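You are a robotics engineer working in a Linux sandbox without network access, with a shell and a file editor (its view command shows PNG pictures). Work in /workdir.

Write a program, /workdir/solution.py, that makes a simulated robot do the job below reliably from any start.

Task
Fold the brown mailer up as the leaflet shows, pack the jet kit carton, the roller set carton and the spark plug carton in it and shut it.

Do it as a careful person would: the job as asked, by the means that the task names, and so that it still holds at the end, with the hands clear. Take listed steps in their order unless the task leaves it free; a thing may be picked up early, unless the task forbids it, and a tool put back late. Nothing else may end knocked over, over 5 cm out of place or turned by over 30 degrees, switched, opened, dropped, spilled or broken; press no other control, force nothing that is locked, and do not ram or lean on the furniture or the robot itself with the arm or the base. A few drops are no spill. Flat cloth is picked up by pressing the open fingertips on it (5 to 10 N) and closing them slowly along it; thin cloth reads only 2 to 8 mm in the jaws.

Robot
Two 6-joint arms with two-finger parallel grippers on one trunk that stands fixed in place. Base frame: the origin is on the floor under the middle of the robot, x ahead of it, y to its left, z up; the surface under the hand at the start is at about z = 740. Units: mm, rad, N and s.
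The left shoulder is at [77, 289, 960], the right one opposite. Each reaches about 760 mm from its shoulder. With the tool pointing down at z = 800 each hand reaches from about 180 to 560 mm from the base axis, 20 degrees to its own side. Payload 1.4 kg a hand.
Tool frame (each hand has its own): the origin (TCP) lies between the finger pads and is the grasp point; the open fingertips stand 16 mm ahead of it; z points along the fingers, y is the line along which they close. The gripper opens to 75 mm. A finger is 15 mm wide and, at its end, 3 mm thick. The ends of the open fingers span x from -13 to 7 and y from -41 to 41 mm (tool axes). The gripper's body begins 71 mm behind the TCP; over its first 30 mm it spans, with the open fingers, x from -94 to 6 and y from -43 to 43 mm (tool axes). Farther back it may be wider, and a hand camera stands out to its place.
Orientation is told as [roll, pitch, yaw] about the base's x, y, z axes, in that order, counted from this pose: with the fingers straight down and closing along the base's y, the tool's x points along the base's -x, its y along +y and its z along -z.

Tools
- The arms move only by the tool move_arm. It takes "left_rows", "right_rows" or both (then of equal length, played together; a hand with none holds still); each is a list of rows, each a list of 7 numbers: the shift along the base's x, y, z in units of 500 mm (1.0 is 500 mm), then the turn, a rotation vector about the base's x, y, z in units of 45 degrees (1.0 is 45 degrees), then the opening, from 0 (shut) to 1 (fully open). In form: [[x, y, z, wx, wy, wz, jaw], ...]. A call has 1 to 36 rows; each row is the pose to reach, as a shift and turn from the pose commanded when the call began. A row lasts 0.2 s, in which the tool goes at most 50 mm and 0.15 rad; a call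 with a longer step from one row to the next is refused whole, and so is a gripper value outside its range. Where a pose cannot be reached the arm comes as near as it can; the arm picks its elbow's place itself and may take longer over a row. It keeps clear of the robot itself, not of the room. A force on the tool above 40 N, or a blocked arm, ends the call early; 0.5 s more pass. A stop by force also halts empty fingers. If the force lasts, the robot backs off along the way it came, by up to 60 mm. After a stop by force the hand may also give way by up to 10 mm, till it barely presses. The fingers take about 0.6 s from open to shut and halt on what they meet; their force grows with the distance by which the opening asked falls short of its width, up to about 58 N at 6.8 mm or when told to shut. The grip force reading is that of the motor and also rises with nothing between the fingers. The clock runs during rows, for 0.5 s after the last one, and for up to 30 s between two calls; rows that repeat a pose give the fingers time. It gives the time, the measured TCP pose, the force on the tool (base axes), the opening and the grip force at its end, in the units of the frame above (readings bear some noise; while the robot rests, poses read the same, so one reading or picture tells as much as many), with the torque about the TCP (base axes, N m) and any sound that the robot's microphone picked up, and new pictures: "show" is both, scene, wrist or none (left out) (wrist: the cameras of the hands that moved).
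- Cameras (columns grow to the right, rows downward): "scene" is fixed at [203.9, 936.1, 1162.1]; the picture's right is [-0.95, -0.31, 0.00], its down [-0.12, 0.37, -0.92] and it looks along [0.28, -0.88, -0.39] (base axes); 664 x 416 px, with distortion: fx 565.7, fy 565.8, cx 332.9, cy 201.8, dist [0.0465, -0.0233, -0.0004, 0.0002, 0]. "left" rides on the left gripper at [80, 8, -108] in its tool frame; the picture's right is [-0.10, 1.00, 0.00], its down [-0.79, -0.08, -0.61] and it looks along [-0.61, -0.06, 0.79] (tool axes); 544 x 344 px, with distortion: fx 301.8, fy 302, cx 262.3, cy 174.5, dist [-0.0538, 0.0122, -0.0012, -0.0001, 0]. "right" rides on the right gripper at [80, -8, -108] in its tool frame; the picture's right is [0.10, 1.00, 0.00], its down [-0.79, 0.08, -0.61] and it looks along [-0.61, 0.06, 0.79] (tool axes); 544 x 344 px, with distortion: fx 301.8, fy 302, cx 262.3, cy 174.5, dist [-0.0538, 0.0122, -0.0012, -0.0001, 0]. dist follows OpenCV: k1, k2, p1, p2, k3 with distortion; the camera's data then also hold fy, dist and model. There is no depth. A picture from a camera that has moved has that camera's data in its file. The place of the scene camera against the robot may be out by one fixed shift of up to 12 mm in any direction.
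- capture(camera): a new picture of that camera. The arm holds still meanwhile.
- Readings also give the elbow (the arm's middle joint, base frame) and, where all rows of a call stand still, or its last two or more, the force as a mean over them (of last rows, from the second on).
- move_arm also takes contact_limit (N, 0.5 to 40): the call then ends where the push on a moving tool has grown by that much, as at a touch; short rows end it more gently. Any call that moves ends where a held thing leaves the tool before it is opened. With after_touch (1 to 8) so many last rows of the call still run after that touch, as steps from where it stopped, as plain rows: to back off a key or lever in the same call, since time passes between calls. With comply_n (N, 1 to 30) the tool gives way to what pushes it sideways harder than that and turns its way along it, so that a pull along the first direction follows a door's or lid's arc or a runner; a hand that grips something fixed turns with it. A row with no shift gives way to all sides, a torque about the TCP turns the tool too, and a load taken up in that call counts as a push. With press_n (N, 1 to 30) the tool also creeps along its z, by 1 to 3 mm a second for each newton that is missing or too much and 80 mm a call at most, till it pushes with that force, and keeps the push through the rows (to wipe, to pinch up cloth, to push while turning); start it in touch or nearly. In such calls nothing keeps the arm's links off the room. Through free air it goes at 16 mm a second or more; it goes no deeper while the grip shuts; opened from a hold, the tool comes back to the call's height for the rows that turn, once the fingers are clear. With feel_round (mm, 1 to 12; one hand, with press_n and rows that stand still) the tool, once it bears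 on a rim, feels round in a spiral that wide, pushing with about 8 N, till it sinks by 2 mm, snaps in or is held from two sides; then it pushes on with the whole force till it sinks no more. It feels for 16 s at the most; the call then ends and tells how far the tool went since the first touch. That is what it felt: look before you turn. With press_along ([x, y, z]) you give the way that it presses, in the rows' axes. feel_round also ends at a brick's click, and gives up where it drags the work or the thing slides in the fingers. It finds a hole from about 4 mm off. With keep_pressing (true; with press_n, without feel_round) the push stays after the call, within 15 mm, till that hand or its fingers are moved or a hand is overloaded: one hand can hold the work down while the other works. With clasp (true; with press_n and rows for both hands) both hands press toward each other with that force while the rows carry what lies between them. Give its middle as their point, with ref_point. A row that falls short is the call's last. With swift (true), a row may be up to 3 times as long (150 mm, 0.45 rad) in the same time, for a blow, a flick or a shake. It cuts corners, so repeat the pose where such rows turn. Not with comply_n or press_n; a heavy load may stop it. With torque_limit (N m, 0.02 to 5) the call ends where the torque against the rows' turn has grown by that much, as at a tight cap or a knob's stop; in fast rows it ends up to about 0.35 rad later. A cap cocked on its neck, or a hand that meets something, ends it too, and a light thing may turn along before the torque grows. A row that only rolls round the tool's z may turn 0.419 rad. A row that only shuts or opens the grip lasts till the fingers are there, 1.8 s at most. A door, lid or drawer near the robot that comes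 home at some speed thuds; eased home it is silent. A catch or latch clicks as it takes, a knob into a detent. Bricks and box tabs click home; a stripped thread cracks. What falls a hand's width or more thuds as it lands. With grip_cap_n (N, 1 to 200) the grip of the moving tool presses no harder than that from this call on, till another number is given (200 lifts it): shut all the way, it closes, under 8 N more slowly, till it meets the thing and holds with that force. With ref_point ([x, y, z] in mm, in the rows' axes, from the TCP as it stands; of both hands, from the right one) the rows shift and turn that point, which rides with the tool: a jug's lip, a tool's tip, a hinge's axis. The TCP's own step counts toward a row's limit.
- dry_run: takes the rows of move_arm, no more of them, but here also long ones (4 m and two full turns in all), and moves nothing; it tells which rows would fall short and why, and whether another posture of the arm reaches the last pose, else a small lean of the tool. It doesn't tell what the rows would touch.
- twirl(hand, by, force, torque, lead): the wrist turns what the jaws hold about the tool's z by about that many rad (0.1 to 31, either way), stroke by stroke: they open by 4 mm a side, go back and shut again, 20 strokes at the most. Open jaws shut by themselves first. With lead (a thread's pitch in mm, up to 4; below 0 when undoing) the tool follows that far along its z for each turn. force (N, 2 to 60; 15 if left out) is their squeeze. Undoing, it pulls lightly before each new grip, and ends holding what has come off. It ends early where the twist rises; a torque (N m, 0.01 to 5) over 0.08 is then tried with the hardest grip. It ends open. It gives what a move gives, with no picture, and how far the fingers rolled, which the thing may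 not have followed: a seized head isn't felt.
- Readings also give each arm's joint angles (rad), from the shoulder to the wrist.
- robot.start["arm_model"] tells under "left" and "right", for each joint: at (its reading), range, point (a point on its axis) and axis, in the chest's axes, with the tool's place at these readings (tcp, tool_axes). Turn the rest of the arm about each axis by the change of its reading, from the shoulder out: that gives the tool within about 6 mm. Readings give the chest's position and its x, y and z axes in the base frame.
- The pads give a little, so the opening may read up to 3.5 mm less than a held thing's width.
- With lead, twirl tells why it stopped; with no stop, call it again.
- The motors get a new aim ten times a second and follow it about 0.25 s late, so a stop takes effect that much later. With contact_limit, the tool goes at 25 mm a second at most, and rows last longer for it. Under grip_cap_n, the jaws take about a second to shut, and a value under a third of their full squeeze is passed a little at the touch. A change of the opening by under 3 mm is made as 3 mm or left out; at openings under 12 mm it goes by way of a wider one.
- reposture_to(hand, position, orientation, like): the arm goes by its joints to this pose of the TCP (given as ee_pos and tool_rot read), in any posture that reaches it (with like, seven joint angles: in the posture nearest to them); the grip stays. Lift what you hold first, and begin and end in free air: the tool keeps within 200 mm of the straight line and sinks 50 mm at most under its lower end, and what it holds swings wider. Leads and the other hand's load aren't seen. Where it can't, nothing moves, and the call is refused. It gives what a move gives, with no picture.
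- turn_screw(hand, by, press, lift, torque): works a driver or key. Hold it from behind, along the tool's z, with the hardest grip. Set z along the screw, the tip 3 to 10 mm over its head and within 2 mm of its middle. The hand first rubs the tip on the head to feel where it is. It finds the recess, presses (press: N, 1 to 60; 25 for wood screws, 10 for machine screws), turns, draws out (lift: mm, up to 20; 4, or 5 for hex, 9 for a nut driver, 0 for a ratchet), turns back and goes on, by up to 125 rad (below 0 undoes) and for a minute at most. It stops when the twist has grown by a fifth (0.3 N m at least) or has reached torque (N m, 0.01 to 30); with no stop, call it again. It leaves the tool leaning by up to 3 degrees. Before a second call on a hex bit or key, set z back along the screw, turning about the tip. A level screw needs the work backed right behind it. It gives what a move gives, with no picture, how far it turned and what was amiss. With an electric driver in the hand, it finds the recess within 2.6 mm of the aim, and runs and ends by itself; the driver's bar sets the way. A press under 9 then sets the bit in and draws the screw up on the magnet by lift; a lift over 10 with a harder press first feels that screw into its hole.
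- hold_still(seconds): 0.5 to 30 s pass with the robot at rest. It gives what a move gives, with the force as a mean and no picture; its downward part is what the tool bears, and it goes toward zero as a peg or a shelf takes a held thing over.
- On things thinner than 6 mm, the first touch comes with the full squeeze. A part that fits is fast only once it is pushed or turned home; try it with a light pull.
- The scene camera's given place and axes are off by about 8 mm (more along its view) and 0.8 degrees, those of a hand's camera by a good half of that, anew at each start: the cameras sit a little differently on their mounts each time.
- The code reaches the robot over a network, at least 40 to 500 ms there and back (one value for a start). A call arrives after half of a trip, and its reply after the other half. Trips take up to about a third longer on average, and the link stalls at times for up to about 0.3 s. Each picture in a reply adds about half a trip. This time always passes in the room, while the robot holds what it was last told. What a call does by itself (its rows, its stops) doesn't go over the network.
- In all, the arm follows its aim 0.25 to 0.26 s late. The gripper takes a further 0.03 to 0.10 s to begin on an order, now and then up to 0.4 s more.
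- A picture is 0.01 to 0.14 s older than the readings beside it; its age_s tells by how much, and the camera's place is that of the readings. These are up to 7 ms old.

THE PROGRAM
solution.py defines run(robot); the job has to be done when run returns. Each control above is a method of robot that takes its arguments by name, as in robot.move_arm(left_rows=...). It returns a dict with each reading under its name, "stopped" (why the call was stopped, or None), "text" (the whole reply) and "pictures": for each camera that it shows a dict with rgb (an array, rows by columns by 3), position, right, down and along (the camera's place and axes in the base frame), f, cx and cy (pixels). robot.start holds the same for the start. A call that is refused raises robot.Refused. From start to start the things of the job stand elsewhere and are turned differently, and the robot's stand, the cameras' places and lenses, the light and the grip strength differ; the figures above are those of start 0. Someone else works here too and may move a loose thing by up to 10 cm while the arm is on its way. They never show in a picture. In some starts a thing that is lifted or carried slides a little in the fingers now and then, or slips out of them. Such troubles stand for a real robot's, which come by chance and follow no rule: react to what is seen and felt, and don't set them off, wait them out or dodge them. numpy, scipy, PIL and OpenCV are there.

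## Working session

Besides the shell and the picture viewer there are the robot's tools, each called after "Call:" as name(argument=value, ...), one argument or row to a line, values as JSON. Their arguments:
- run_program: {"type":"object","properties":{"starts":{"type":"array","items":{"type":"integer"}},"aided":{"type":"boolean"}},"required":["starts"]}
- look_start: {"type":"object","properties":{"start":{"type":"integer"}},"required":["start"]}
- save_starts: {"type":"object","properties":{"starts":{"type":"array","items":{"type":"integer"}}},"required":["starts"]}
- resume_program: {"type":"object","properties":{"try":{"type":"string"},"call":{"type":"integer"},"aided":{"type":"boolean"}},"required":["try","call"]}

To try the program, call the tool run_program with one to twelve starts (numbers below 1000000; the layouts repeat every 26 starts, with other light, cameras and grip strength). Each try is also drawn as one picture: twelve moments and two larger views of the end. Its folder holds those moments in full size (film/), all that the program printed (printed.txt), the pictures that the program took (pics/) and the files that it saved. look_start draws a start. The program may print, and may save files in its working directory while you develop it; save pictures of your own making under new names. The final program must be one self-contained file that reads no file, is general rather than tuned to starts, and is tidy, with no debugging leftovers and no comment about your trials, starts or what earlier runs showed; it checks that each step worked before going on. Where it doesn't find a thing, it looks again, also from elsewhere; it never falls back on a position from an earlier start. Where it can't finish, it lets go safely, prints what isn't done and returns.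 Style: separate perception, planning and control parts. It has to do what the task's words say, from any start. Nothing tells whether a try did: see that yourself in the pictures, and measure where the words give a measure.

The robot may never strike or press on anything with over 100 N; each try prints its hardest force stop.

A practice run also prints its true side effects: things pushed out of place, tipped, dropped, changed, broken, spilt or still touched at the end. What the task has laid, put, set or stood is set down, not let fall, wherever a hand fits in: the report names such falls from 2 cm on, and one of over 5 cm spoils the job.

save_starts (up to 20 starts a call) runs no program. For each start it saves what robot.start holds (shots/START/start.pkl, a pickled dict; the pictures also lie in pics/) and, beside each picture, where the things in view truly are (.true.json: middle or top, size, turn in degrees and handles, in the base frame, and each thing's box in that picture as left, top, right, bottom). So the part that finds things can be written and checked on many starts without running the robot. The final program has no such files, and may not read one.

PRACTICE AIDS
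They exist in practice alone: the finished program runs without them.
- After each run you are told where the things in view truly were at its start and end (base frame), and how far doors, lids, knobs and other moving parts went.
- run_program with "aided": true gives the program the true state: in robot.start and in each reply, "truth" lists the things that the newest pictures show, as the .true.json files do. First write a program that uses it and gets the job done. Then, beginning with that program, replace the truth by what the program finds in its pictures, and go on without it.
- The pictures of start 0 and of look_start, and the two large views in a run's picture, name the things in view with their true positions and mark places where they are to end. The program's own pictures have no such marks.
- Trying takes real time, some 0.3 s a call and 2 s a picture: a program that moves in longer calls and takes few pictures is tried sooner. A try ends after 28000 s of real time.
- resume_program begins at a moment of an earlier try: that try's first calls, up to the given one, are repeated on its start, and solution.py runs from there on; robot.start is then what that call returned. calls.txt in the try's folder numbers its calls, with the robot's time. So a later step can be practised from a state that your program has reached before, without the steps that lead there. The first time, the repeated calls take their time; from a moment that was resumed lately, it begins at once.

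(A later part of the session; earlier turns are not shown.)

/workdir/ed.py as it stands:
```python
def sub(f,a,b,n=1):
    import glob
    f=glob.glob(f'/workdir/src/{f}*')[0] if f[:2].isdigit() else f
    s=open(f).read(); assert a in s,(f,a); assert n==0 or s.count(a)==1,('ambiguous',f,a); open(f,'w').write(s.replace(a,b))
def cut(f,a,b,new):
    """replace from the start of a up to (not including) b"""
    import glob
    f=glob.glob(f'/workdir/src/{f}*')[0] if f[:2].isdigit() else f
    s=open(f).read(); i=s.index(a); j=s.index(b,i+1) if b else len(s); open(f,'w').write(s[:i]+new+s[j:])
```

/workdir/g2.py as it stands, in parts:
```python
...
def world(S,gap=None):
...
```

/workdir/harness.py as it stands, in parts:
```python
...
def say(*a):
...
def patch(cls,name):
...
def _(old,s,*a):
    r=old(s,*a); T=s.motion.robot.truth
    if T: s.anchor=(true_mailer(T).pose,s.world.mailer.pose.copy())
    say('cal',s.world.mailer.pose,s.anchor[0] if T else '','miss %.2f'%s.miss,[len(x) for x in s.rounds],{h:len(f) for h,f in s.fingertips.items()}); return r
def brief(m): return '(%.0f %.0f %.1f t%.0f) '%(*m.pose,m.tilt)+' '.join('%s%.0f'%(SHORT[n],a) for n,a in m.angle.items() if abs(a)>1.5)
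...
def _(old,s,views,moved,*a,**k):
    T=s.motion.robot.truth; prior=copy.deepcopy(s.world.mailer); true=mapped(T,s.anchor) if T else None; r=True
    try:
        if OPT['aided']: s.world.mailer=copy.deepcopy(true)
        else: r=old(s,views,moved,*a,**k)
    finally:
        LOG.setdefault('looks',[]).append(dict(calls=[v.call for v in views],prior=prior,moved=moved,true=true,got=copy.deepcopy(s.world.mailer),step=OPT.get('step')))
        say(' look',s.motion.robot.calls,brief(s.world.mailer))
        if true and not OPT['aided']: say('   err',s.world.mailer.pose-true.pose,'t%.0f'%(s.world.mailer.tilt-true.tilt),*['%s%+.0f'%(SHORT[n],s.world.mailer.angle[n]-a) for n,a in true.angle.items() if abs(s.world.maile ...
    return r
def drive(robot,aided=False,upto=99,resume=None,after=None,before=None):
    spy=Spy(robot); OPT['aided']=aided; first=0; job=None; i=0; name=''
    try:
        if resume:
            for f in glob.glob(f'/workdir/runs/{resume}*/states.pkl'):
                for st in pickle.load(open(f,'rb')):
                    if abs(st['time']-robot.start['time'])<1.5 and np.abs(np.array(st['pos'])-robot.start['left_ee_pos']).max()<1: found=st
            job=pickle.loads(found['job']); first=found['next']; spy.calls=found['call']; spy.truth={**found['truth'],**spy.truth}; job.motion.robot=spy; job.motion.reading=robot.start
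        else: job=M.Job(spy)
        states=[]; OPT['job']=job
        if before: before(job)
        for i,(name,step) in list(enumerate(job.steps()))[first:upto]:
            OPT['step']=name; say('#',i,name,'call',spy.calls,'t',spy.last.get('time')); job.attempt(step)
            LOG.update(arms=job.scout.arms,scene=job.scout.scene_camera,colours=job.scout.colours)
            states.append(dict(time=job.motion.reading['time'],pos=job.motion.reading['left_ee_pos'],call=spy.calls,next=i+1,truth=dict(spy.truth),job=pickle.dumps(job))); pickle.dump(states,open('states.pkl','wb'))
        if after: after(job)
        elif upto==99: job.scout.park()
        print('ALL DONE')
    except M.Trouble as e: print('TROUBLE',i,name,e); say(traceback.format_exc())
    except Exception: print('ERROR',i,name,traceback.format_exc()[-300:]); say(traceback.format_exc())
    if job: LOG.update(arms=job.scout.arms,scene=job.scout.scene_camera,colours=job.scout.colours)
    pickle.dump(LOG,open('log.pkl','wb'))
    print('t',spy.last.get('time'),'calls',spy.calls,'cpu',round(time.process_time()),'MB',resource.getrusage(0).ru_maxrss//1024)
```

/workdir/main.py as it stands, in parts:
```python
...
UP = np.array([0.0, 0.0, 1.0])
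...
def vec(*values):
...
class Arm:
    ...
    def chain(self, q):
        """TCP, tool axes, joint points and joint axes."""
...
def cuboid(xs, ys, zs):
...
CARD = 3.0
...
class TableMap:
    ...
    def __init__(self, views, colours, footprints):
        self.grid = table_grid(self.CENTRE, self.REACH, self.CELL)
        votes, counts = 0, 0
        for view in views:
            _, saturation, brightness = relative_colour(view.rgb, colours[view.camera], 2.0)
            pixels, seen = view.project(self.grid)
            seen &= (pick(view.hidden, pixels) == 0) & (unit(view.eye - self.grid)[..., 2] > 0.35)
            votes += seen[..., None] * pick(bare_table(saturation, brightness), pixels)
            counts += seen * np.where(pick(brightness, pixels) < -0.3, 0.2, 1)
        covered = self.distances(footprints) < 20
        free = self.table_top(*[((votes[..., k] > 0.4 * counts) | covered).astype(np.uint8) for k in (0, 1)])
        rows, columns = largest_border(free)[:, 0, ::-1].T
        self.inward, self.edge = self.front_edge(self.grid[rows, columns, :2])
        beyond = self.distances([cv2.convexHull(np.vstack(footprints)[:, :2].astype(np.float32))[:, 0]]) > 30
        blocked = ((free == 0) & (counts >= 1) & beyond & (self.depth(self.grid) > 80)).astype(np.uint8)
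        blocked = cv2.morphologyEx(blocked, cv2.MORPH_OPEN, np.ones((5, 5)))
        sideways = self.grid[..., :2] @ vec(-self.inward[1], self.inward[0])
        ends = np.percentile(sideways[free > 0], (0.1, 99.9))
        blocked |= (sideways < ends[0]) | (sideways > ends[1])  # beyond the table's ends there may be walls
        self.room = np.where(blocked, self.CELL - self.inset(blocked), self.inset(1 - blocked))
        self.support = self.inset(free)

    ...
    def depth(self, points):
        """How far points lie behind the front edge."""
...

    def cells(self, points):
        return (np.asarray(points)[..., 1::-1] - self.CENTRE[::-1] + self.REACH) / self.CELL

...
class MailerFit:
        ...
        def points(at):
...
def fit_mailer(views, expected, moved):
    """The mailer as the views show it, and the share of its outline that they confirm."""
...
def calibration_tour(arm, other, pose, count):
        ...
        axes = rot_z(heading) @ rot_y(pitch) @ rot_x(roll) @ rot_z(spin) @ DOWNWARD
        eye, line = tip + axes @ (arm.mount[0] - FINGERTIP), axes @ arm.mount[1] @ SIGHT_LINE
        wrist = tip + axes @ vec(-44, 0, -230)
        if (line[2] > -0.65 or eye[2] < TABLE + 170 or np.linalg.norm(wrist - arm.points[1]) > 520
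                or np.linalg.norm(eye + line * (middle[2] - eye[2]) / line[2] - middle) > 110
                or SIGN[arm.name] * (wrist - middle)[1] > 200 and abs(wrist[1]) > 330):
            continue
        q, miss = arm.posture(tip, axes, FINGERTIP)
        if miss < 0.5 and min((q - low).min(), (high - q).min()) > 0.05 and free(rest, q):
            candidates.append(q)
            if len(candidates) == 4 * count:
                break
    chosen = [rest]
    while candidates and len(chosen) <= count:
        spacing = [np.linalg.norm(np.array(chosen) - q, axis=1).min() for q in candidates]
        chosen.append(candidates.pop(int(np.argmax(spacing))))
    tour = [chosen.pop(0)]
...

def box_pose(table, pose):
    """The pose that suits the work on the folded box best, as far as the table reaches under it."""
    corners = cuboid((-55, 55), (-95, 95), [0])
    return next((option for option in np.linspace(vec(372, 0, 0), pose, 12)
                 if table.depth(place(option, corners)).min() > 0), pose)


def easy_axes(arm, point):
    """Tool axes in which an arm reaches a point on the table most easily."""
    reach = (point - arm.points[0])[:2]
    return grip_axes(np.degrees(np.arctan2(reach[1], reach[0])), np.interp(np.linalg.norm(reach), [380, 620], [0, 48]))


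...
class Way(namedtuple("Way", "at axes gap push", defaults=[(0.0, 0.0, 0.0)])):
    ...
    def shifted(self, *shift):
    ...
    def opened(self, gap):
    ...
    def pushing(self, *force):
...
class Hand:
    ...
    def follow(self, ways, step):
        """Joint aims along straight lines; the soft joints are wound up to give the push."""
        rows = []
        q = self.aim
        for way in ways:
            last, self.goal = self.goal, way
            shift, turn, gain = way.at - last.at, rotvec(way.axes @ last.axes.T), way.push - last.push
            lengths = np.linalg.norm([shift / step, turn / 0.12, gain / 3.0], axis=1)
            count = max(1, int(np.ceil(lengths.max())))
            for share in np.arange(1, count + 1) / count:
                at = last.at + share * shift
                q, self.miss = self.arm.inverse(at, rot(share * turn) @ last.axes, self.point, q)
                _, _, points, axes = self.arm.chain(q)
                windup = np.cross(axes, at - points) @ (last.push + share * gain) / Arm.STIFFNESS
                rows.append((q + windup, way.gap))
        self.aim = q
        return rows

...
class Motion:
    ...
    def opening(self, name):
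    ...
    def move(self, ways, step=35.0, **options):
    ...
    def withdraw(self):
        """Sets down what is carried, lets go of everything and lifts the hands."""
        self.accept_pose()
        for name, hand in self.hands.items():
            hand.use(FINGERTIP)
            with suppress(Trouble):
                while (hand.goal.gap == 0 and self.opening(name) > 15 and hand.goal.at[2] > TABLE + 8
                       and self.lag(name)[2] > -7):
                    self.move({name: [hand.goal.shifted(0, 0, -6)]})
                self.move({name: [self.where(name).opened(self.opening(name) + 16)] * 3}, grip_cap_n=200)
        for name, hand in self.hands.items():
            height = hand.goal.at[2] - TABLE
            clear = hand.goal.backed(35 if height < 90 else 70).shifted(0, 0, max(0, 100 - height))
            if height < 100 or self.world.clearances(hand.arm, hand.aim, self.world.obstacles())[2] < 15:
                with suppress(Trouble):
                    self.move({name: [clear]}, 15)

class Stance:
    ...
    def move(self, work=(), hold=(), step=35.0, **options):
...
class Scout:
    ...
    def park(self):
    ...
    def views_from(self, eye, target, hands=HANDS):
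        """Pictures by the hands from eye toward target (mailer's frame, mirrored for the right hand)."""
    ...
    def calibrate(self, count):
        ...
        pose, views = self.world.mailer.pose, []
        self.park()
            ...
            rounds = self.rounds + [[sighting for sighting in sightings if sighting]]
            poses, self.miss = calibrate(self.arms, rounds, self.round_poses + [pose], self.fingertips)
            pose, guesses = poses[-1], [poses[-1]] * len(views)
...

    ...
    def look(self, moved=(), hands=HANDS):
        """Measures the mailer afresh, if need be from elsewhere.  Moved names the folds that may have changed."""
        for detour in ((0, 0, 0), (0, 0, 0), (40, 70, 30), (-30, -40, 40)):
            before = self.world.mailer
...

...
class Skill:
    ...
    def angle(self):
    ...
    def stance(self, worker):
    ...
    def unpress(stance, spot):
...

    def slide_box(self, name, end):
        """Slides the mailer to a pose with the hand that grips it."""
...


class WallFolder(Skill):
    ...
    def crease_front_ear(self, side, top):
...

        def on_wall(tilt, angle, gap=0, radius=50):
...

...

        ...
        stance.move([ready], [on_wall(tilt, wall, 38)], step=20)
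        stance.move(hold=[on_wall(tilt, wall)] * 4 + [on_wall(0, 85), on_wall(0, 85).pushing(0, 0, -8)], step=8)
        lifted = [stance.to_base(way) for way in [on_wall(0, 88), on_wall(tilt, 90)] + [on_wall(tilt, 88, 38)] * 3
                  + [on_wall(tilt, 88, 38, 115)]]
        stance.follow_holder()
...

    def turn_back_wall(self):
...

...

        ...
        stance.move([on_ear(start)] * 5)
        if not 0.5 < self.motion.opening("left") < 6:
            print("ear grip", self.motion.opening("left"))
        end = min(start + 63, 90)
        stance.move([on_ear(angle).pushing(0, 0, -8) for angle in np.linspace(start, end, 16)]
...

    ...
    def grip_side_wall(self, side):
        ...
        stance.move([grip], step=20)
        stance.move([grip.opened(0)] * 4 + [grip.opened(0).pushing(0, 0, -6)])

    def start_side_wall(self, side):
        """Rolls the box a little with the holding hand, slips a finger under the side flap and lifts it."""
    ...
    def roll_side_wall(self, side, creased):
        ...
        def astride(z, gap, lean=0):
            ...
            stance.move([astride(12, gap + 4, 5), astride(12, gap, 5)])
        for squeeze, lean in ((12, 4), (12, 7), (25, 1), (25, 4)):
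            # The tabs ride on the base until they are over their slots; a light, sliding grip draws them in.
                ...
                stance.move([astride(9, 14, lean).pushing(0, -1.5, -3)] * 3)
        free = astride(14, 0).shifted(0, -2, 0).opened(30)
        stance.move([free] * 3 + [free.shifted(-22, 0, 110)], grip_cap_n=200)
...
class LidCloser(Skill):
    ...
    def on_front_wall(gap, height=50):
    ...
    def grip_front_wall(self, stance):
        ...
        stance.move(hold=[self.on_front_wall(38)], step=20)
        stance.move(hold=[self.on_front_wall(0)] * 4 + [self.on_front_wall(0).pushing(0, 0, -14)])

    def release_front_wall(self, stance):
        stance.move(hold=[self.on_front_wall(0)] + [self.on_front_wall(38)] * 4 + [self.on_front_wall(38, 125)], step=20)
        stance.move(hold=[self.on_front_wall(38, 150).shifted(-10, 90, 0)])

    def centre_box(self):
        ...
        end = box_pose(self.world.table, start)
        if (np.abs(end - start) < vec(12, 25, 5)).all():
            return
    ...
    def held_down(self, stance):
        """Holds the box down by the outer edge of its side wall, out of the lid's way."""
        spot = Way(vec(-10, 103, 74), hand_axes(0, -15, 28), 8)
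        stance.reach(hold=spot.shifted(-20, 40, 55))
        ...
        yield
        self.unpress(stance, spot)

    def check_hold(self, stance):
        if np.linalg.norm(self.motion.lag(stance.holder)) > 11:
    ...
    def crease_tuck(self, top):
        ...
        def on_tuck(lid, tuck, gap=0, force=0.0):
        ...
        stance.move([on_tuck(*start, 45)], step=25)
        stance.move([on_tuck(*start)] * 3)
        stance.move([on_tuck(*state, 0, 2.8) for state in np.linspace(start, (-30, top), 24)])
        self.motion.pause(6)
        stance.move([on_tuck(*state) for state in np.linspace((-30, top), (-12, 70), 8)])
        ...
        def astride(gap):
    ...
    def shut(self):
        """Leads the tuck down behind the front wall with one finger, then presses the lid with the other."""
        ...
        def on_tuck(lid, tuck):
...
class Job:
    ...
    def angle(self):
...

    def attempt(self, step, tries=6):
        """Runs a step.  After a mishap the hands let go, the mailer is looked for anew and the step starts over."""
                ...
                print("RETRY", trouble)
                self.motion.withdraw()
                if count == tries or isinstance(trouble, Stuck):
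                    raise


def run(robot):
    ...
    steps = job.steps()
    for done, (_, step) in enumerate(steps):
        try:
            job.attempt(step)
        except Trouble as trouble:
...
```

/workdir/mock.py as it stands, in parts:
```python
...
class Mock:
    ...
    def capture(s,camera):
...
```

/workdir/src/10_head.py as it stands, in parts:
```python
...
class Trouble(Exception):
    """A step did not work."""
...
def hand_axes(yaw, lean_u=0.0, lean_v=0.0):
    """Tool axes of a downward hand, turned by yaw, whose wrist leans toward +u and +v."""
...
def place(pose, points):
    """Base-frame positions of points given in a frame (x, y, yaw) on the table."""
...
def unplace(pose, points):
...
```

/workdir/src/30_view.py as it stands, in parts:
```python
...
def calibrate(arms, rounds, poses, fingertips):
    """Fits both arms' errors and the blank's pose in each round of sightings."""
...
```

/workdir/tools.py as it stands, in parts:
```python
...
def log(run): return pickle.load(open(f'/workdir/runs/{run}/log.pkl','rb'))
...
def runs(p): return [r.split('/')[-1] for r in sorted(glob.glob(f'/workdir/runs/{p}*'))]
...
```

```bash
cd /workdir && cat > tmp/e.py <<'E'
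from ed import *
sub('85','hand_axes(0, -15, 28), 8)','hand_axes(0, -15, 28), 6)')
sub('85','''        yield
        self.unpress(stance, spot)
''','''        yield
        free = spot.shifted(0, 4, 0).opened(18)
        stance.move(hold=[spot, free, free])
        self.unpress(stance, free)
''')
cut('80','''        for squeeze, lean in ((12, 4)''','''        free = astride(14, 0)''','''        for squeeze, lean, push in ((12, 4, 3), (12, 7, 5), (25, 1, 5), (25, 4, 7)):
            # The tabs ride on the base until they are over their slots; a light, sliding grip draws them in.
            if "click" not in self.motion.sounds:
                stance.move([astride(16, 0, lean)] * 6, grip_cap_n=squeeze)
                slide = [astride(9, 0, lean).pushing(0, -1.5, -force) for force in (12, 12, push, push)]
                stance.move([astride(16, 0, lean)] * 2 + slide, grip_cap_n=5)
                stance.move([astride(9, 14, lean).pushing(0, -1.5, -push)] * 3)
''')
sub('35','''        sideways = self.grid[..., :2] @ vec(-self.inward[1], self.inward[0])
        ends = np.percentile(sideways[free > 0], (0.1, 99.9))
        blocked |= (sideways < ends[0]) | (sideways > ends[1])  # beyond the table's ends there may be walls
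''','''        self.ends = np.percentile(self.sideways(self.grid)[free > 0], (0.1, 99.9))
        blocked |= self.end_room(self.grid) < 0
''')
sub('35','''    def cells(self, points):''','''    def sideways(self, points):
        return points[..., :2] @ vec(-self.inward[1], self.inward[0])

    def end_room(self, points):
        """How far points are from the table's ends, where there may be walls."""
        return np.minimum(self.sideways(points) - self.ends[0], self.ends[1] - self.sideways(points))

    def cells(self, points):''')
cut('50','def box_pose','def easy_axes','''def box_pose(table, pose):
    """Where the folded box is worked on best: on the table, and with room for the wrists behind its wings."""
    corners, wrists = cuboid((-55, 55), (-95, 95), [0]), cuboid([150], (-350, 350), [0])
    best = max((vec(372, y, 0) for y in sorted(range(-100, 101, 10), key=abs)),
               key=lambda option: min(85, table.end_room(place(option, wrists)).min()))
    return next((option for option in np.linspace(best, pose, 12)
                 if table.depth(place(option, corners)).min() > 0), pose)


''')
sub('50','''        if miss < 0.5 and min((q - low).min(), (high - q).min()) > 0.05 and free(rest, q):''','''        elbow = arm.chain(q)[2][2]
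        if miss < 0.5 and min((q - low).min(), (high - q).min()) > 0.05 and elbow[0] > -50 and free(rest, q):''')
sub('85','(np.abs(end - start) < vec(12, 25, 5))','(np.abs(end - start) < vec(12, 18, 5))')
E
PYTHONPATH=. python3 tmp/e.py; python3 mv.py 067_start187 314 342 low,liw | cut -c1-130
```

```text
315 1955 402,-61,3,0 |-99,118,282 (-1,0,-1) o75 F-2,0,0 |-32,-105,134 (1,0,4) o38 F3,4,0 
316 1956 402,-61,3,0 |-99,118,282 (-1,0,-1) o75 F0,-1,-1 |-7,-99,38 (1,1,3) o38 F-2,-1,1 
317 1957 402,-60,3,0 |-99,118,282 (-1,0,-1) o75 F0,-1,-1 |-9,-98,36 (-1,2,1) o9 F-1,-1,4 
318 1974 402,-60,3,0 liw-0 |-6,268,98 (2,0,4) o75 F1,-1,1 |-9,-98,37 (-1,2,2) o9 F-1,0,5 
319 1975 402,-60,3,0 low0 liw-0 |-5,268,8 (3,0,4) o75 F-1,0,2 |-9,-98,37 (-1,2,2) o9 F-1,1,6 
320 1976 401,-61,3,7 low0 liw-0 |-5,268,8 (3,0,4) o75 F0,1,1 |-8,-104,37 (0,1,1) o9 F-3,1,6 
321 1977 401,-61,3,7 low0 liw-0 |-7,236,7 (1,0,3) o75 F-3,1,2 |-8,-104,37 (0,1,1) o9 F0,2,5 
322 1978 401,-60,3,0 low7 liw3 |-6,237,7 (2,1,3) o75 F0,0,0 |-10,-97,35 (-2,3,0) o9 F0,-1,12 
323 1979 401,-60,3,0 low48 liw7 |-6,178,107 (-1,1,-2) o75 F0,1,-1 |-10,-98,35 (-2,2,0) o9 F0,0,11 
325 1982 401,-60,3,0 liw1 |-5,273,137 (-1,1,-1) o75 F-1,0,0 |-10,-98,35 (-2,2,0) o9 F0,-1,12 
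326 1577 401,-60,3,0 |-71,150,283 (0,0,1) o75 F3,-2,3 |-10,-98,35 (-2,2,0) o9 F-1,0,8 
329 1501 401,-60,3,0 |-92,124,285 (0,1,0) o75 F-1,0,-1 |-9,-96,35 (0,0,-1) o9 F0,-1,12 
330 1501 401,-60,3,0 |-92,124,285 (0,1,0) o75 F1,0,-1 |-14,-98,32 (-4,-2,-2) o25 F-1,-1,-1 
331 1507 401,-60,3,0 |-92,124,285 (0,1,0) o75 F0,1,0 |-25,-95,132 (-1,1,0) o25 F1,0,-2 
332 1577 401,-60,3,0 |-93,122,286 (1,2,3) o75 F0,0,-1 |-81,-113,272 (0,0,0) o75 F0,0,-1 
336 1955 401,-60,3,0 |-96,119,286 (0,1,3) o75 F0,0,1 |-33,-104,134 (0,1,4) o38 F-1,0,1 
337 1956 401,-60,3,0 |-96,119,286 (0,1,3) o75 F2,1,0 |-8,-99,39 (0,1,4) o38 F-1,1,2 
338 1957 401,-61,3,0 |-96,119,286 (0,1,3) o75 F0,1,1 |-9,-99,37 (-1,1,2) o9 F0,0,7 
339 2014 401,-61,3,0 liw1 |-7,250,135 (1,1,1) o0 F1,-1,0 |-9,-99,36 (-1,1,1) o9 F0,-1,7 
340 2015 401,-61,3,0 low22 liw1 |-7,250,28 (1,1,3) o0 F0,0,1 |-9,-99,36 (-1,1,1) o9 F-1,1,6 
341 2016 402,-62,3,0 low90 liw33 |-3,83,48 (5,-3,9) o40 F-1,1,3 |-9,-100,36 (-1,0,1) o9 F1,0,9 
342 2019 402,-62,3,0 low90 liw56 |0,87,21 (8,-5,11) o36 F-4,3,3 |-9,-101,36 (-1,-1,1) o9 F0,0,8 
```

```bash
cd /workdir && sed -n 61,69p runs/067_start187/detail.txt | cut -c1-140; grep -h "  err" runs/067_*/detail.txt | grep -E "[a-z][+-]([89]|[1-9][0-9])" | cut -c1-80 | sed 's/   err//' | tr '\n' ';'; echo; grep -h agreement runs/067_*/detail.txt | sort | uniq -c | head -12 | tr '\n' ' '; cat src/40_fit.py | sed -n '/^class MailerFit/,$p'
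```

```text
# 9 roll the left side wall call 314 t None
agreement 0.69
 look 328 (399 -64 3.0 t-0) fw90 bw90 l-3 t2 lfe90 lbe93 low2 liw-2 rfe90 rbe90 row90 rwt83 riw97 rw-3
   err [-0.5 -2.4 -0. ] t0 l-3 low-47 lwt-9 liw-3
RETRY no finger gets under the left side wall
agreement 0.85
 look 335 (399 -63 2.6 t-0) fw90 bw90 l-3 lfe90 lbe93 low23 liw2 rfe90 rbe90 row90 rwt83 riw97 rw-3
   err [ 0.1 -0.8 -0.3] t-0 low-26 lwt-7
 > 343 roll_side_wall:2022 stopped in row 2 (left hand): the held thing left the tool; the commanded pose is now the measured one
 [ 0.3  0.8 -0.1] t0 lbe+5 row-24 rwt-9; [-0.5 -2.4 -0. ] t0 l-3 low-47 lwt-9 liw-3; [ 0.1 -0.8 -0.3] t-0 low-26 lwt-7; [ 0.4  0.5 -0.1] t0 lw+8 rw+9; [-0.8 -0.6 -0.1] t0 lbe+8; [ 0.7  2.2 -0. ] t1 lbe+7 row-25 rwt-8; [ 1.2 -1.  -0.1] t1 lbe+4 low-24; [-0.  -0.1  0. ] t-0 bw+8 t-3; [-0.1  0.4  0.2] t1 t-4 lbe+8; [1.  1.6 0.3] t0 fw+3 lbe+7 row-24; [ 0.9 -2.8 -0. ] t1 low-24 lwt-8; [0.6 1.2 0.3] t0 lfe+4 lbe+5 row-24; [ 1.2 -1.7 -0.1] t0 low-25 lwt-8; [ 0.4  1.2 -0.1] t0 lbe+8 row-23 rwt-8; [ 0.7 -1.3 -0.4] t0 lbe+6 low-26; [-0.3 -2.2  0. ] t0 lwt-7 liw+8 lw+4 rw+4; [-0.   0.1 -0. ] t-1 bw+9 t-3; [0.9 0.7 0.1] t-1 fw+5 lfe+6 lbe+6 rfe+5 row-24 rwt-10; [ 1.2 -1.  -0.2] t-0 low-24; [1.2 1.1 0.2] t0 fw+3 lfe+5 lbe+6 row-24 rwt-9; [ 1.1 -1.4 -0.1] t1 low-24 lwt-9; [0.6 0.  0. ] t0 fw+3 lbe+6 row-24 rwt-9; [ 0.4 -3.5  0.2] t0 low-24 lwt-9; [0.4 1.9 0.2] t0 lbe+6 rfe-4 row-24 rwt-8; [ 0.3 -2.2 -0.3] t0 low-26 lwt-9; [ 0.8 -0.3  0.2] t0 fw+3 lfe+4 row-24 rwt-9; [ 0.8 -2.7 -0. ] t0 low-26 lwt-8; [-0.2 -1.7 -0.1] t0 t+12 lwt-3 liw+4 rw+5; [ 1.  -1.5 -0.1] t-2 fw+5 lbe+8; [ 1.9  1.2 -0.1] t-2 lbe+8; [ 1.5  1.7 -0.1] t-2 lbe+8; [1.3 2.9 0.2] t-2 lbe+9 rfe+3 row-24 rwt-8; [ 1.4 -1.6  0. ] t-1 l-4 lbe+3 low-23; [0.9 2.  0.1] t-0 lfe+4 lbe+7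 row-24 rwt-9; [ 1.5 -2.6 -0.1] t0 low-23 lwt-9; [ 0.1  0.5 -0. ] t1 lwt+14 liw-13;
      1 agreement 0.69       1 agreement 0.72       1 agreement 0.76       1 agreement 0.78       2 agreement 0.81       4 agreement 0.82       6 agreement 0.83       6 agreement 0.84      16 agreement 0.85      13 agreement 0.86      16 agreement 0.87       9 agreement 0.88 class MailerFit:
    """Fits the mailer's state (pose, tilt and folds) to a few views, starting from what is expected."""

    NAMES = ["pose"] * 3 + ["tilt", *list(PANELS)[1:]]
    RANGES = {"tilt": (0, 36), "wall": (0, 105), "ear": (-36, 130), "lid": (-30, 94), "tuck": (-6, 115),
              "top": (0, 95), "wing": (-6, 125)}
    # Shapes that a run of folds takes, from the one named on.
    SHAPES = {"lid": [(-10, 65), (15, 65), (30, 68), (50, 68), (65, 75), (90, 90)],
              **{side + " outer wall": [(23, 0, 0), (52, 0, 0), (52, 48, 65), (90, 82, 98)] for side in HANDS}}
    LOCKED = {"front wall": 90, "back wall": 89.7, "{} front ear": 90, "{} back ear": 90,
              "{} outer wall": 90, "{} wall top": 83, "{} inner wall": 97}

    def __init__(self, views, expected, moved):
        self.evidence = [CardEvidence(view) for view in views]
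        self.expected = np.r_[expected.pose, expected.tilt, list(expected.angle.values())[1:]]
        self.moved = [self.NAMES.index(name) for name in moved if name != "pose"]
        self.spread = np.r_[15, 15, 5, 0.2 if expected.tilt < 2 else 2, np.full(len(PANELS) - 1, 2.0)]
        self.spread[self.moved] = 15

    def prior(self, state):
        """What is expected and within what spread; a locked side wall makes the box rigid."""
        expected, spread = self.expected.copy(), self.spread.copy()
        for side in filter(self.mailer(state).locked, HANDS):
            rigid = [self.NAMES.index(name.format(side)) for name in self.LOCKED]
            expected[rigid], spread[rigid] = list(self.LOCKED.values()), 0.15
        return expected, spread

    @staticmethod
    def mailer(state):
        mailer = Mailer(state[:3])
        mailer.tilt = state[3]
        mailer.angle.update(zip(list(PANELS)[1:], state[4:]))
        return mailer

    def frames(self, state):
        return tuple(map(np.array, zip(*self.mailer(state).frames().values())))

    def overlap(self, state):
        turns, shifts = self.frames(state)
        polygons = PANEL_CORNERS @ turns.transpose(0, 2, 1) + shifts[:, None]
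        return sum(evidence.overlap(polygons) for evidence in self.evidence)

    def score(self, state):
        """How well a state explains the brown area and the edges; no edge counts twice."""
        score, frames = self.overlap(state) / 60, self.frames(state)
        for evidence in self.evidence:
            found = evidence.match(*frames, 2)
            cells = (found.pixels + found.shift[:, None] * found.across) // 7 @ [1, 1000]
            _, members, counts = np.unique(cells, return_inverse=True, return_counts=True)
            due = np.where(found.outline, 0.6, np.where(EDGE_IS_CUT[found.samples], 0.35, 0.15))
            score += ((found.strength - due) / counts[members]).sum()
        return score - np.log1p(((state - self.expected) / self.spread) ** 2).sum()

    def slide(self, state, steps):
        """Climbs to the pose at which the mailer covers most of the brown."""
        best = self.overlap(state)
        for step in steps:
            for _ in range(12):
                trials = state + np.pad(np.r_[np.eye(3), -np.eye(3)] * step * [1, 1, 0.4], ((0, 0), (0, len(PANELS))))
                overlaps = [self.overlap(trial) for trial in trials]
                if max(overlaps) <= best:
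                    break
                state, best = trials[np.argmax(overlaps)], max(overlaps)
        return state

    def scan(self, state, index):
        """Tries one fold through its whole range."""
        angles = np.r_[state[index], np.arange(*self.RANGES[self.NAMES[index].split()[-1]], 3.0)]
        trials = np.tile(state, (len(angles), 1))
        trials[:, index] = angles
        if self.NAMES[index] == "tilt" and state[5] < 40:
            trials = np.r_[trials, trials + np.outer(angles - state[5], np.eye(len(state))[5])]
        shapes = [np.r_[state[:index], shape, state[index + len(shape):]]
                  for shape in self.SHAPES.get(self.NAMES[index], [])]
        return max([*trials, *shapes], key=self.score)

    def refine(self, state, reaches):
        """Draws the model's edges onto those seen; each camera may turn a little.  Also gives the agreement."""
        count, (expected, spread) = len(state), self.prior(state)
        prior = np.diag(1 / np.r_[spread, np.full(2 * len(self.evidence), 0.8)] ** 2)
        nudges = np.zeros(2 * len(self.evidence))

        def points(at):
            turns, shifts = self.frames(at)
            return np.einsum("nij,nj->ni", turns[EDGE_PANELS], EDGE_POINTS) + shifts[EDGE_PANELS]

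        for reach in reaches:
            varied = np.array([points(at) for at in np.r_[[state], state + 0.1 * np.eye(count)]])
            matches = [evidence.match(*self.frames(state), reach) for evidence in self.evidence]
            rows = []
            for i, (evidence, found) in enumerate(zip(self.evidence, matches)):
                pixels = evidence.view.project(varied[:, found.samples])[0]
                rows.append(np.c_[10 * ((pixels[1:] - pixels[0]) * found.across).sum(2).T,
                                  np.kron(np.eye(len(matches))[i], found.across)])
            jacobian, found = np.vstack(rows), Matches(*map(np.concatenate, zip(*matches)))
            trust = found.strength * np.where(found.outline | EDGE_IS_CUT[found.samples], 1, 0.3)
            change = np.r_[np.zeros(count), nudges]
            for scale in np.maximum(reach * vec(0.6, 0.4, 0.25, 0.25), 0.9):
                miss = found.shift - jacobian @ change
                weights = trust / (2 * scale * (1 + (miss / scale) ** 2 / 2)) ** 2
                change = np.linalg.solve(jacobian.T @ (weights[:, None] * jacobian) + prior,
                                         jacobian.T @ (weights * found.shift) + prior[:, :count] @ (expected - state))
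            state, nudges = state + change[:count], change[count:]
        agreeing = found.outline & (found.strength > 0.3) & (np.abs(miss) < 2)
        return state, agreeing.sum() / (found.outline.sum() + 10)

    def solve(self, start=None):
        state = self.slide(self.expected if start is None else start, (8, 3))
        for reaches in ((9, 6, 4), (5, 3, 3)):
            for index in self.moved:
                state = self.scan(state, index)
            state, agreement = self.refine(state, reaches)
        return state, agreement

    def search(self):
        """Fits from the likeliest poses far round the expected one."""
        offsets = np.mgrid[-120:121:30, -120:121:30, -30:31:15].reshape(3, -1).T
        trials = sorted(self.expected + np.pad(offsets, ((0, 0), (0, len(PANELS)))), key=self.overlap)
        starts = [self.expected] + [self.refine(self.slide(trial, (15, 6)), (12, 8, 5))[0] for trial in trials[-4:]]
        return self.solve(self.solve(max(starts, key=self.score))[0])


def fit_mailer(views, expected, moved):
    """The mailer as the views show it, and the share of its outline that they confirm."""
    state, agreement = MailerFit(views, expected, moved).solve()
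    if agreement < 0.82:
        wide = MailerFit(views, expected, MailerFit.NAMES)
        state, agreement = max((state, agreement), wide.search(), key=lambda fit: wide.score(fit[0]))
    return MailerFit.mailer(state), agreement
```

```bash
cd /workdir && grep "ear grip" runs/0[56]*/detail.txt | head; grep -n "miss" mock.py | cut -c1-220; grep -n "print(" src/*.py; awk 'length>120{print FILENAME": "FNR}' src/*.py; python3 - <<'E'
from tools import *
o=[]
for r in runs('067')+runs('066'):
    L=log(r); M=[m for m in L['moves'] if m['at'].startswith('turn_back_wall')]; ln=sorted({m['at'] for m in M})[2]
    o+=[m['r']['left_opening'] for m in M if m['at']==ln]
print(min(o),max(o))
for f,k in (('grip_front_wall',2),('grip_side_wall',2),('crease_tuck',2),('crease_front_ear',2)):
    o=[]
    for r in runs('067')+runs('066_start16'):
        L=log(r); M=[m for m in L['moves'] if m['at'].startswith(f)]; ln=sorted({m['at'] for m in M})[k]
        o+=[max(x for x in (m['r']['left_opening'],m['r']['right_opening']) if x<20) for m in M if m['at']==ln]
    print(f,min(o),max(o))
E
```

```text
94:        if s.miss>2: m.note(s.arm.name[0]+' ik',-s.miss)
src/25_things.py:18:def footprint(pose):
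src/25_things.py:97:    def footprint(self):
src/50_plan.py:127:    return [footprint(pose) for pose in np.linspace(start, end, 12)] + working_area(end) + working_area(roomy_pose(end))
src/50_plan.py:135:    carton_corners = np.vstack([carton.footprint() for carton in cartons])
src/70_look.py:99:        footprints = [carton.footprint() for carton in self.world.cartons.values()]
src/70_look.py:100:        self.world.table = TableMap(views, self.colours, footprints + [footprint(self.world.mailer.pose)])
src/70_look.py:173:        print("agreement", round(agreement, 2))
src/80_walls.py:218:            print("ear grip", self.motion.opening("left"))
src/85_pack.py:30:        print("grip", name, grip, motion.opening(hand))
src/85_pack.py:52:        others = [other.footprint() for other in self.world.cartons.values() if other is not carton]
src/85_pack.py:72:            self.set_aside(name, [footprint(self.world.mailer.pose)])
src/90_job.py:42:            if self.world.table.read(room, self.world.cartons[name].footprint()).min() < 12:
src/90_job.py:118:        print("packed", unplace(self.world.mailer.pose, place(carton.pose, UP)), carton)
src/90_job.py:149:                print("RETRY", trouble)
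src/90_job.py:162:            print(f"Stopped: {trouble}.  Not done: {'; '.join(name for name, _ in steps[done:])}.")
src/85_pack.py: 120
1.9 2.2
grip_front_wall 2.4 2.7
grip_side_wall 8.5 8.8
crease_tuck 2.4 2.7
crease_front_ear 2.4 2.7
```

```bash
cd /workdir && grep -h "RETRY\|TROUBLE" runs/05[6-9]*/detail.txt runs/06*/detail.txt | cut -c1-70 | sed 's/row [0-9]*//; s/[0-9]* N/N/' | sort | uniq -c | sort -rn | head -24; grep "left the tool\|thud" runs/05[6-9]*/detail.txt runs/06*/detail.txt | grep -v roll_side | cut -c1-130
```

```text
     20 RETRY a pose is out of reach
      7 RETRY the left wing does not stay folded
      6 RETRY there is no free place for the spark plug carton
      6 RETRY the spark plug carton is nowhere to be seen
      6 RETRY the spark plug carton has moved
      6 RETRY stopped in  (right hand): the arm was blocked; the commande
      5 RETRY the right side wall does not lock
      5 RETRY the lid does not stay shut
      4 RETRY there is no free place for the roller set carton
      4 RETRY the holding hand has lost the box
      3 RETRY the roller set carton has moved
      3 RETRY the back wall does not come up
      3 RETRY stopped in  (right hand): the force on the tool passed its 
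      2 RETRY the jet kit carton has moved
      2 RETRY the hand missed the jet kit carton
      2 RETRY stopped in  (right hand): the held thing left the tool; the
      1 RETRY the hand missed the spark plug carton
      1 RETRY the cameras do not see the blank well enough
      1 RETRY stopped in  (right hand): the force on the tool passed its
      1 RETRY stopped in  (right hand): the arm was blocked; the command
      1 RETRY stopped in  (left hand): the force on the tool passed its l
      1 RETRY no finger gets under the left side wall
runs/058_start100/detail.txt: > 456 shut:1820 stopped in row 2 (right hand): the held thing left the tool; the commanded pose is n
runs/058_start100/detail.txt: > 502 shut:1824 stopped in row 10 (right hand): the held thing left the tool; the commanded pose is 
runs/058_start100/detail.txt: > 531 shut:1820 stopped in row 2 (right hand): the held thing left the tool; the commanded pose is n
runs/058_start100/detail.txt: > 534 shut:1820 stopped in row 2 (right hand): the held thing left the tool; the commanded pose is n
runs/058_start79/detail.txt: > 450 shut:1820 stopped in row 2 (right hand): the held thing left the tool; the commanded pose is no
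runs/058_start79/detail.txt: > 498 shut:1824 stopped in row 11 (right hand): the held thing left the tool; the commanded pose is n
runs/058_start82/detail.txt: > 447 shut:1820 stopped in row 1 (right hand): the held thing left the tool; the commanded pose is no
runs/058_start82/detail.txt: > 491 shut:1824 stopped in row 12 (right hand): the held thing left the tool; the commanded pose is n
runs/058_start82/detail.txt: > 520 shut:1820 stopped in row 2 (right hand): the held thing left the tool; the commanded pose is no
runs/058_start82/detail.txt: > 524 shut:1820 stopped in row 2 (right hand): the held thing left the tool; the commanded pose is no
runs/058_start91/detail.txt: > 908 shut:1820 stopped in row 2 (right hand): the held thing left the tool; the commanded pose is no
runs/058_start91/detail.txt: > 954 shut:1824 stopped in row 9 (right hand): the held thing left the tool; the commanded pose is no
runs/058_start91/detail.txt: > 955 shut:1824 stopped in row 1 (right hand): the held thing left the tool; the commanded pose is no
runs/058_start91/detail.txt: > 982 shut:1820 stopped in row 2 (right hand): the held thing left the tool; the commanded pose is no
runs/058_start91/detail.txt: > 985 shut:1820 stopped in row 2 (right hand): the held thing left the tool; the commanded pose is no
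runs/061_start104/detail.txt: > 501 shut:1923 stopped in row 2 (right hand): the held thing left the tool; the commanded pose is n
runs/061_start106/detail.txt: > 384 pack:1753 stopped in row 8 (right hand): the held thing left the tool; the commanded pose is n
runs/061_start106/detail.txt:RETRY stopped in row 8 (right hand): the held thing left the tool; the commanded pose is now the meas
runs/061_start113/detail.txt: > 497 shut:1923 stopped in row 2 (right hand): the held thing left the tool; the commanded pose is n
runs/061_start117/detail.txt: > 494 shut:1923 stopped in row 2 (right hand): the held thing left the tool; the commanded pose is n
runs/061_start117/detail.txt: > 497 shut:1923 stopped in row 2 (right hand): the held thing left the tool; the commanded pose is n
runs/061_start120/detail.txt: > 547 shut:1928 stopped in row 13 (right hand): the held thing left the tool; the commanded pose is 
runs/067_start187/detail.txt: > 385 pack:2114 stopped in row 9 (right hand): the held thing left the tool; the commanded pose is n
runs/067_start187/detail.txt:RETRY stopped in row 9 (right hand): the held thing left the tool; the commanded pose is now the meas
runs/067_start197/detail.txt: > 432 crease_lid:2254 stopped in row 4 (left hand): the held thing left the tool; the commanded pose
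runs/067_start197/detail.txt: > 446 views_from:1577 heard: thud
runs/067_start200/detail.txt: > 475 shut:2287 stopped in row 2 (right hand): the held thing left the tool; the commanded pose is n
```

```bash
cd /workdir && python3 - <<'E'
from tools import *
for r,a,b in (('067_start187',382,388),('061_start106',381,387)):
    L=log(r)
    for m in L['moves']:
        if a<=m['call']<=b: print(m['call'],m['at'],m['r']['time'],m['true']['right'][0].round(),m['r']['right_opening'],[(n[:3],t['centre'],t['yaw'],t['tilt']) for n,t in m['things'].items() if n.startswith('roll')])
E
grep -h "^packed" runs/067_*/detail.txt runs/061_start106/detail.txt | sed -E "s/packed (\[[^]]*\]).*name='(...).*, *([-0-9.]+) *\]\), size.*floor=(.*)\)/\2 \1 \3 f\4/" | tr -s ' ' | tr '\n' ';'
```

```text
382 pick_up:2061 794.4 [ 295. -500.  746.] 66.0 [('rol', [296.0, -501.0, 749.0], 129.0, 0)]
383 pick_up:2062 797.2 [ 295. -500.  745.] 43.6 [('rol', [296.0, -501.0, 750.0], 129.0, 0)]
384 carrying:2074 798.1 [ 290. -496.  770.] 43.6 [('rol', [292.0, -498.0, 775.0], 129.0, 1)]
385 pack:2114 800.8 [ 394. -288.  783.] 27.1 [('rol', [372.0, -378.0, 749.0], 156.0, 0)]
386 withdraw:1501 801.9 [ 394. -288.  784.] 8.4 [('rol', [372.0, -378.0, 749.0], 156.0, 0)]
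387 withdraw:1501 803.1 [ 394. -288.  784.] 24.2 [('rol', [372.0, -378.0, 749.0], 156.0, 0)]
388 withdraw:1507 804.9 [ 376. -288.  868.] 24.2 [('rol', [372.0, -378.0, 749.0], 156.0, 0)]
381 pick_up:1703 739.4 [ 437. -343.  745.] 65.5 [('rol', [441.0, -344.0, 749.0], -6.0, 0)]
382 pick_up:1704 742.4 [ 439. -345.  746.] 43.4 [('rol', [441.0, -346.0, 750.0], -6.0, 0)]
383 carrying:1716 743.4 [ 433. -342.  770.] 43.4 [('rol', [435.0, -346.0, 774.0], -6.0, 1)]
384 pack:1753 746.7 [ 352. -187.  781.] 17.7 [('rol', [396.0, -243.0, 749.0], -2.0, 0)]
385 withdraw:1166 747.9 [ 353. -188.  781.] 0.0 [('rol', [396.0, -243.0, 749.0], -2.0, 0)]
386 withdraw:1166 749.1 [ 353. -188.  781.] 16.1 [('rol', [396.0, -243.0, 749.0], -2.0, 0)]
387 withdraw:1170 750.7 [ 353. -188.  781.] 16.1 [('rol', [396.0, -243.0, 749.0], -2.0, 0)]
jet [-1. 54.9 1. ] 1.8 f3.0;rol [ 0.6 -51.8 1. ] -0.1 f3.0;spa [ 0. -0.5 1. ] 2.8 f3.0;jet [-5.6 53.6 1. ] 1.6 f3.0;rol [ -4.6 -51.5 1. ] -8.1 f3.0;spa [2.3 1.3 1. ] 0.5 f3.0;jet [ 0.2 55.1 1. ] -3. f3.0;rol [ 4.1 -48.7 1. ] -0.1 f3.0;spa [-1.4 0.6 1. ] 0.5 f3.0;jet [-1.5 55.1 1. ] -1.2 f3.0;rol [ 3.5 -52.6 1. ] 0.5 f3.0;spa [ 2.7 -1.4 1. ] 0. f3.0;jet [-2.7 52.4 1. ] -2.4 f3.0;rol [ 4.2 -51. 1. ] 0.3 f3.0;spa [6.5 0.3 1. ] -2. f3.0;jet [ 0.4 52.9 1. ] -2.7 f3.0;rol [ 2.3 -49.2 1. ] 0.4 f3.0;spa [7. 1.6 1. ] 0.2 f3.0;jet [ 0.4 55.8 1. ] -0.8 f3.0;rol [ -2.5 -51.7 1. ] 1.8 f3.0;spa [-2. -0.4 1. ] 1.4 f3.0;jet [-1.8 54.4 1. ] -1. f3.0;rol [ 1.3 -51.9 1. ] 7.1 f3.0;spa [ 2.2 -0.7 1. ] 0.8 f3.0;jet [-2.1 55. 1. ] -1.6 f3.0;rol [ 0.9 -50. 1. ] -0.2 f3.0;spa [2.3 1.4 1. ] 0.6 f3.0;jet [ 1.8 53.8 1. ] -0.3 f3.0;rol [ 0.3 -51.9 1. ] -1.5 f3.0;spa [0.4 1.4 1. ] 0.9 f3.0;jet [-3.3 55.8 1. ] -1.8 f3.0;rol [ 2.1 -50.3 1. ] -0.4 f3.0;spa [3.6 0.7 1. ] -2. f3.0;jet [-2.7 54. 1.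 ] 0.4 f3.0;rol [ 4.4 -48.8 1. ] 1.3 f3.0;spa [-2.3 1.9 1. ] -0.7 f3.0;jet [ 7. 48.5 1. ] -1.1 f3.0;rol [ 3.9 -47. 1. ] -0.6 f3.0;spa [10.4 -1.3 1. ] -3.1 f3.0;
```

```bash
cd /workdir && sed -n 88,97p mock.py | cut -c1-200; cat > tmp/e.py <<'E'
from ed import *
sub('70','''        print("agreement", round(agreement, 2))
''','')
sub('70','poses, self.miss = calibrate(','poses = calibrate(')
sub('60','q, self.miss = self.arm.inverse','q, _ = self.arm.inverse')
sub('85','''        print("grip", name, grip, motion.opening(hand))
''','')
sub('90','''        print("packed", unplace(self.world.mailer.pose, place(carton.pose, UP)), carton)
''','')
sub('90','''                print("RETRY", trouble)
                self.motion.withdraw()
                if count == tries or isinstance(trouble, Stuck):
                    raise
''','''                self.motion.withdraw()
                if count == tries or isinstance(trouble, Stuck):
                    raise
                print(f"Trying again to {name}: {trouble}.")
''')
sub('90','def attempt(self, step, tries=6)','def attempt(self, name, step, tries=6)')
sub('90','''    for done, (_, step) in enumerate(steps):
        try:
            job.attempt(step)''','''    for done, (name, step) in enumerate(steps):
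        try:
            job.attempt(name, step)''')
sub('90','''    job.scout.park()''','''    with suppress(Trouble):
        job.scout.park()
    print("The mailer is folded, packed and shut.")''')
sub('80','''        if not 0.5 < self.motion.opening("left") < 6:
            print("ear grip", self.motion.opening("left"))
''','''        self.check_grip("left", "back ear")
''')
sub('80','''        stance.move([grip.opened(0)] * 4 + [grip.opened(0).pushing(0, 0, -6)])
''','''        stance.move([grip.opened(0)] * 4 + [grip.opened(0).pushing(0, 0, -6)])
        self.check_grip(side, "side wall", layers=3)
''')
sub('80','''on_wall(0, 85).pushing(0, 0, -8)], step=8)
''','''on_wall(0, 85).pushing(0, 0, -8)], step=8)
        self.check_grip(stance.holder, "front wall")
''')
sub('80','''    def slide_box(self''','''    def check_grip(self, name, part, layers=1):
        if abs(self.motion.opening(name) - layers * CARD) > 2.3:
            raise Trouble(f"the {name} hand has missed the {part}")

    def slide_box(self''')
sub('85','''[self.on_front_wall(0).pushing(0, 0, -14)])
''','''[self.on_front_wall(0).pushing(0, 0, -14)])
        self.check_grip(stance.holder, "front wall")
''')
sub('85','''        stance.move([on_tuck(*start)] * 3)
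''','''        stance.move([on_tuck(*start)] * 3)
        self.check_grip(stance.worker, "tuck")
''')
sub('85','''        stance.move(hold=[self.on_front_wall(0)] + [self.on_front_wall(38)] * 4 + [self.on_front_wall(38, 125)], step=20)
''','''        stance.move(hold=[self.on_front_wall(0), *[self.on_front_wall(38)] * 4, self.on_front_wall(38, 125)], step=20)
''')
cut('70','''        for detour in ((0, 0, 0)''',None,'''        for detour, needed in (((0, 0, 0), 0.75), ((0, 0, 0), 0.72), ((40, 70, 30), 0.68), ((-30, -40, 40), 0.66)):
            before = self.world.mailer
            eye, target = (((-170, 190, 370), (10, 30, 90)) if before.angle["back wall"] > 50 else
                           ((-130, 170, 340), (20, 30, 0)))
            views = self.views_from(vec(*eye) + detour, target, hands)
            scene = [self.capture("scene")] if "scene" in self.colours else []
            if self.measure(views + scene, moved) > needed and np.abs(self.world.mailer.pose - before.pose).max() < 50:
                return views
        raise Trouble("the mailer cannot be made out")

    def measure(self, views, moved):
        """Fits the mailer to the views, and tells how well they bear the fit out."""
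        mailer, agreement = fit_mailer(views, self.world.mailer, moved)
        if agreement > 0.4:
            self.world.mailer = mailer
        return agreement


''')
sub('/workdir/harness.py','job.attempt(step)','job.attempt(name,step)')
sub('/workdir/harness.py',"say(' look',s.motion.robot.calls,","say(' look',s.motion.robot.calls,'ag%.2f'%r,")
sub('/workdir/harness.py',"'miss %.2f'%s.miss,","")
sub('/workdir/harness.py',"def drive(","""@patch(M.Packer,'pick_up')
def _(old,s,name,grip):
    try: old(s,name,grip)
    finally: say('grip',name,grip,s.motion.opening(grip.hand))
def drive(""")
E
PYTHONPATH=. python3 tmp/e.py; sed -n '/^def calibrate/,$p' src/30_view.py
```

```text
        return r
@H.patch(Hand,'follow')
def _(old,s,ways,step):
    rows=[]
    for w in ways:
        rows+=old(s,[w],step)
        if s.miss>2: m.note(s.arm.name[0]+' ik',-s.miss)
    return rows
fake(WallFolder,'slide_blank',lambda *a:setattr(m.m,'pose',H.OPT['job'].world.mailer.pose.copy()))
fake(WallFolder,'start_front_wall',lambda:{'front wall':50,'back wall':13})
def calibrate(arms, rounds, poses, fingertips):
    """Fits both arms' errors and the blank's pose in each round of sightings."""
    count = 2 * len(Arm.TOLERANCES)

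    def misses(x):
        rows = [x[:count]]
        for arm, part in zip(arms.values(), np.split(x[:count], 2)):
            arm.adjust(part)
            rows += [np.cross(arm.mount[1] @ ray, apex - arm.mount[0]) / 0.5
                     for apex, ray in fingertips.get(arm.name, [])]
        for sightings, pose in zip(rounds, x[count:].reshape(-1, 3)):
            for sighting in sightings:
                arm = arms[sighting.view.camera]
                eye, axes = arm.camera(arm.joints(sighting.view.reading))
                miss = sighting.weight @ np.r_[unplace(pose, eye) - sighting.eye,
                                               rotvec(rot_z(-pose[2]) @ axes @ sighting.axes.T)]
                rows.append(miss / (1 + miss @ miss / 12) ** 0.25)
        return np.concatenate(rows)

    x = least_squares(misses, np.r_[np.zeros(count), np.ravel(poses)], ftol=1e-4).x
    return list(x[count:].reshape(-1, 3)), np.median(np.abs(misses(x)))
```

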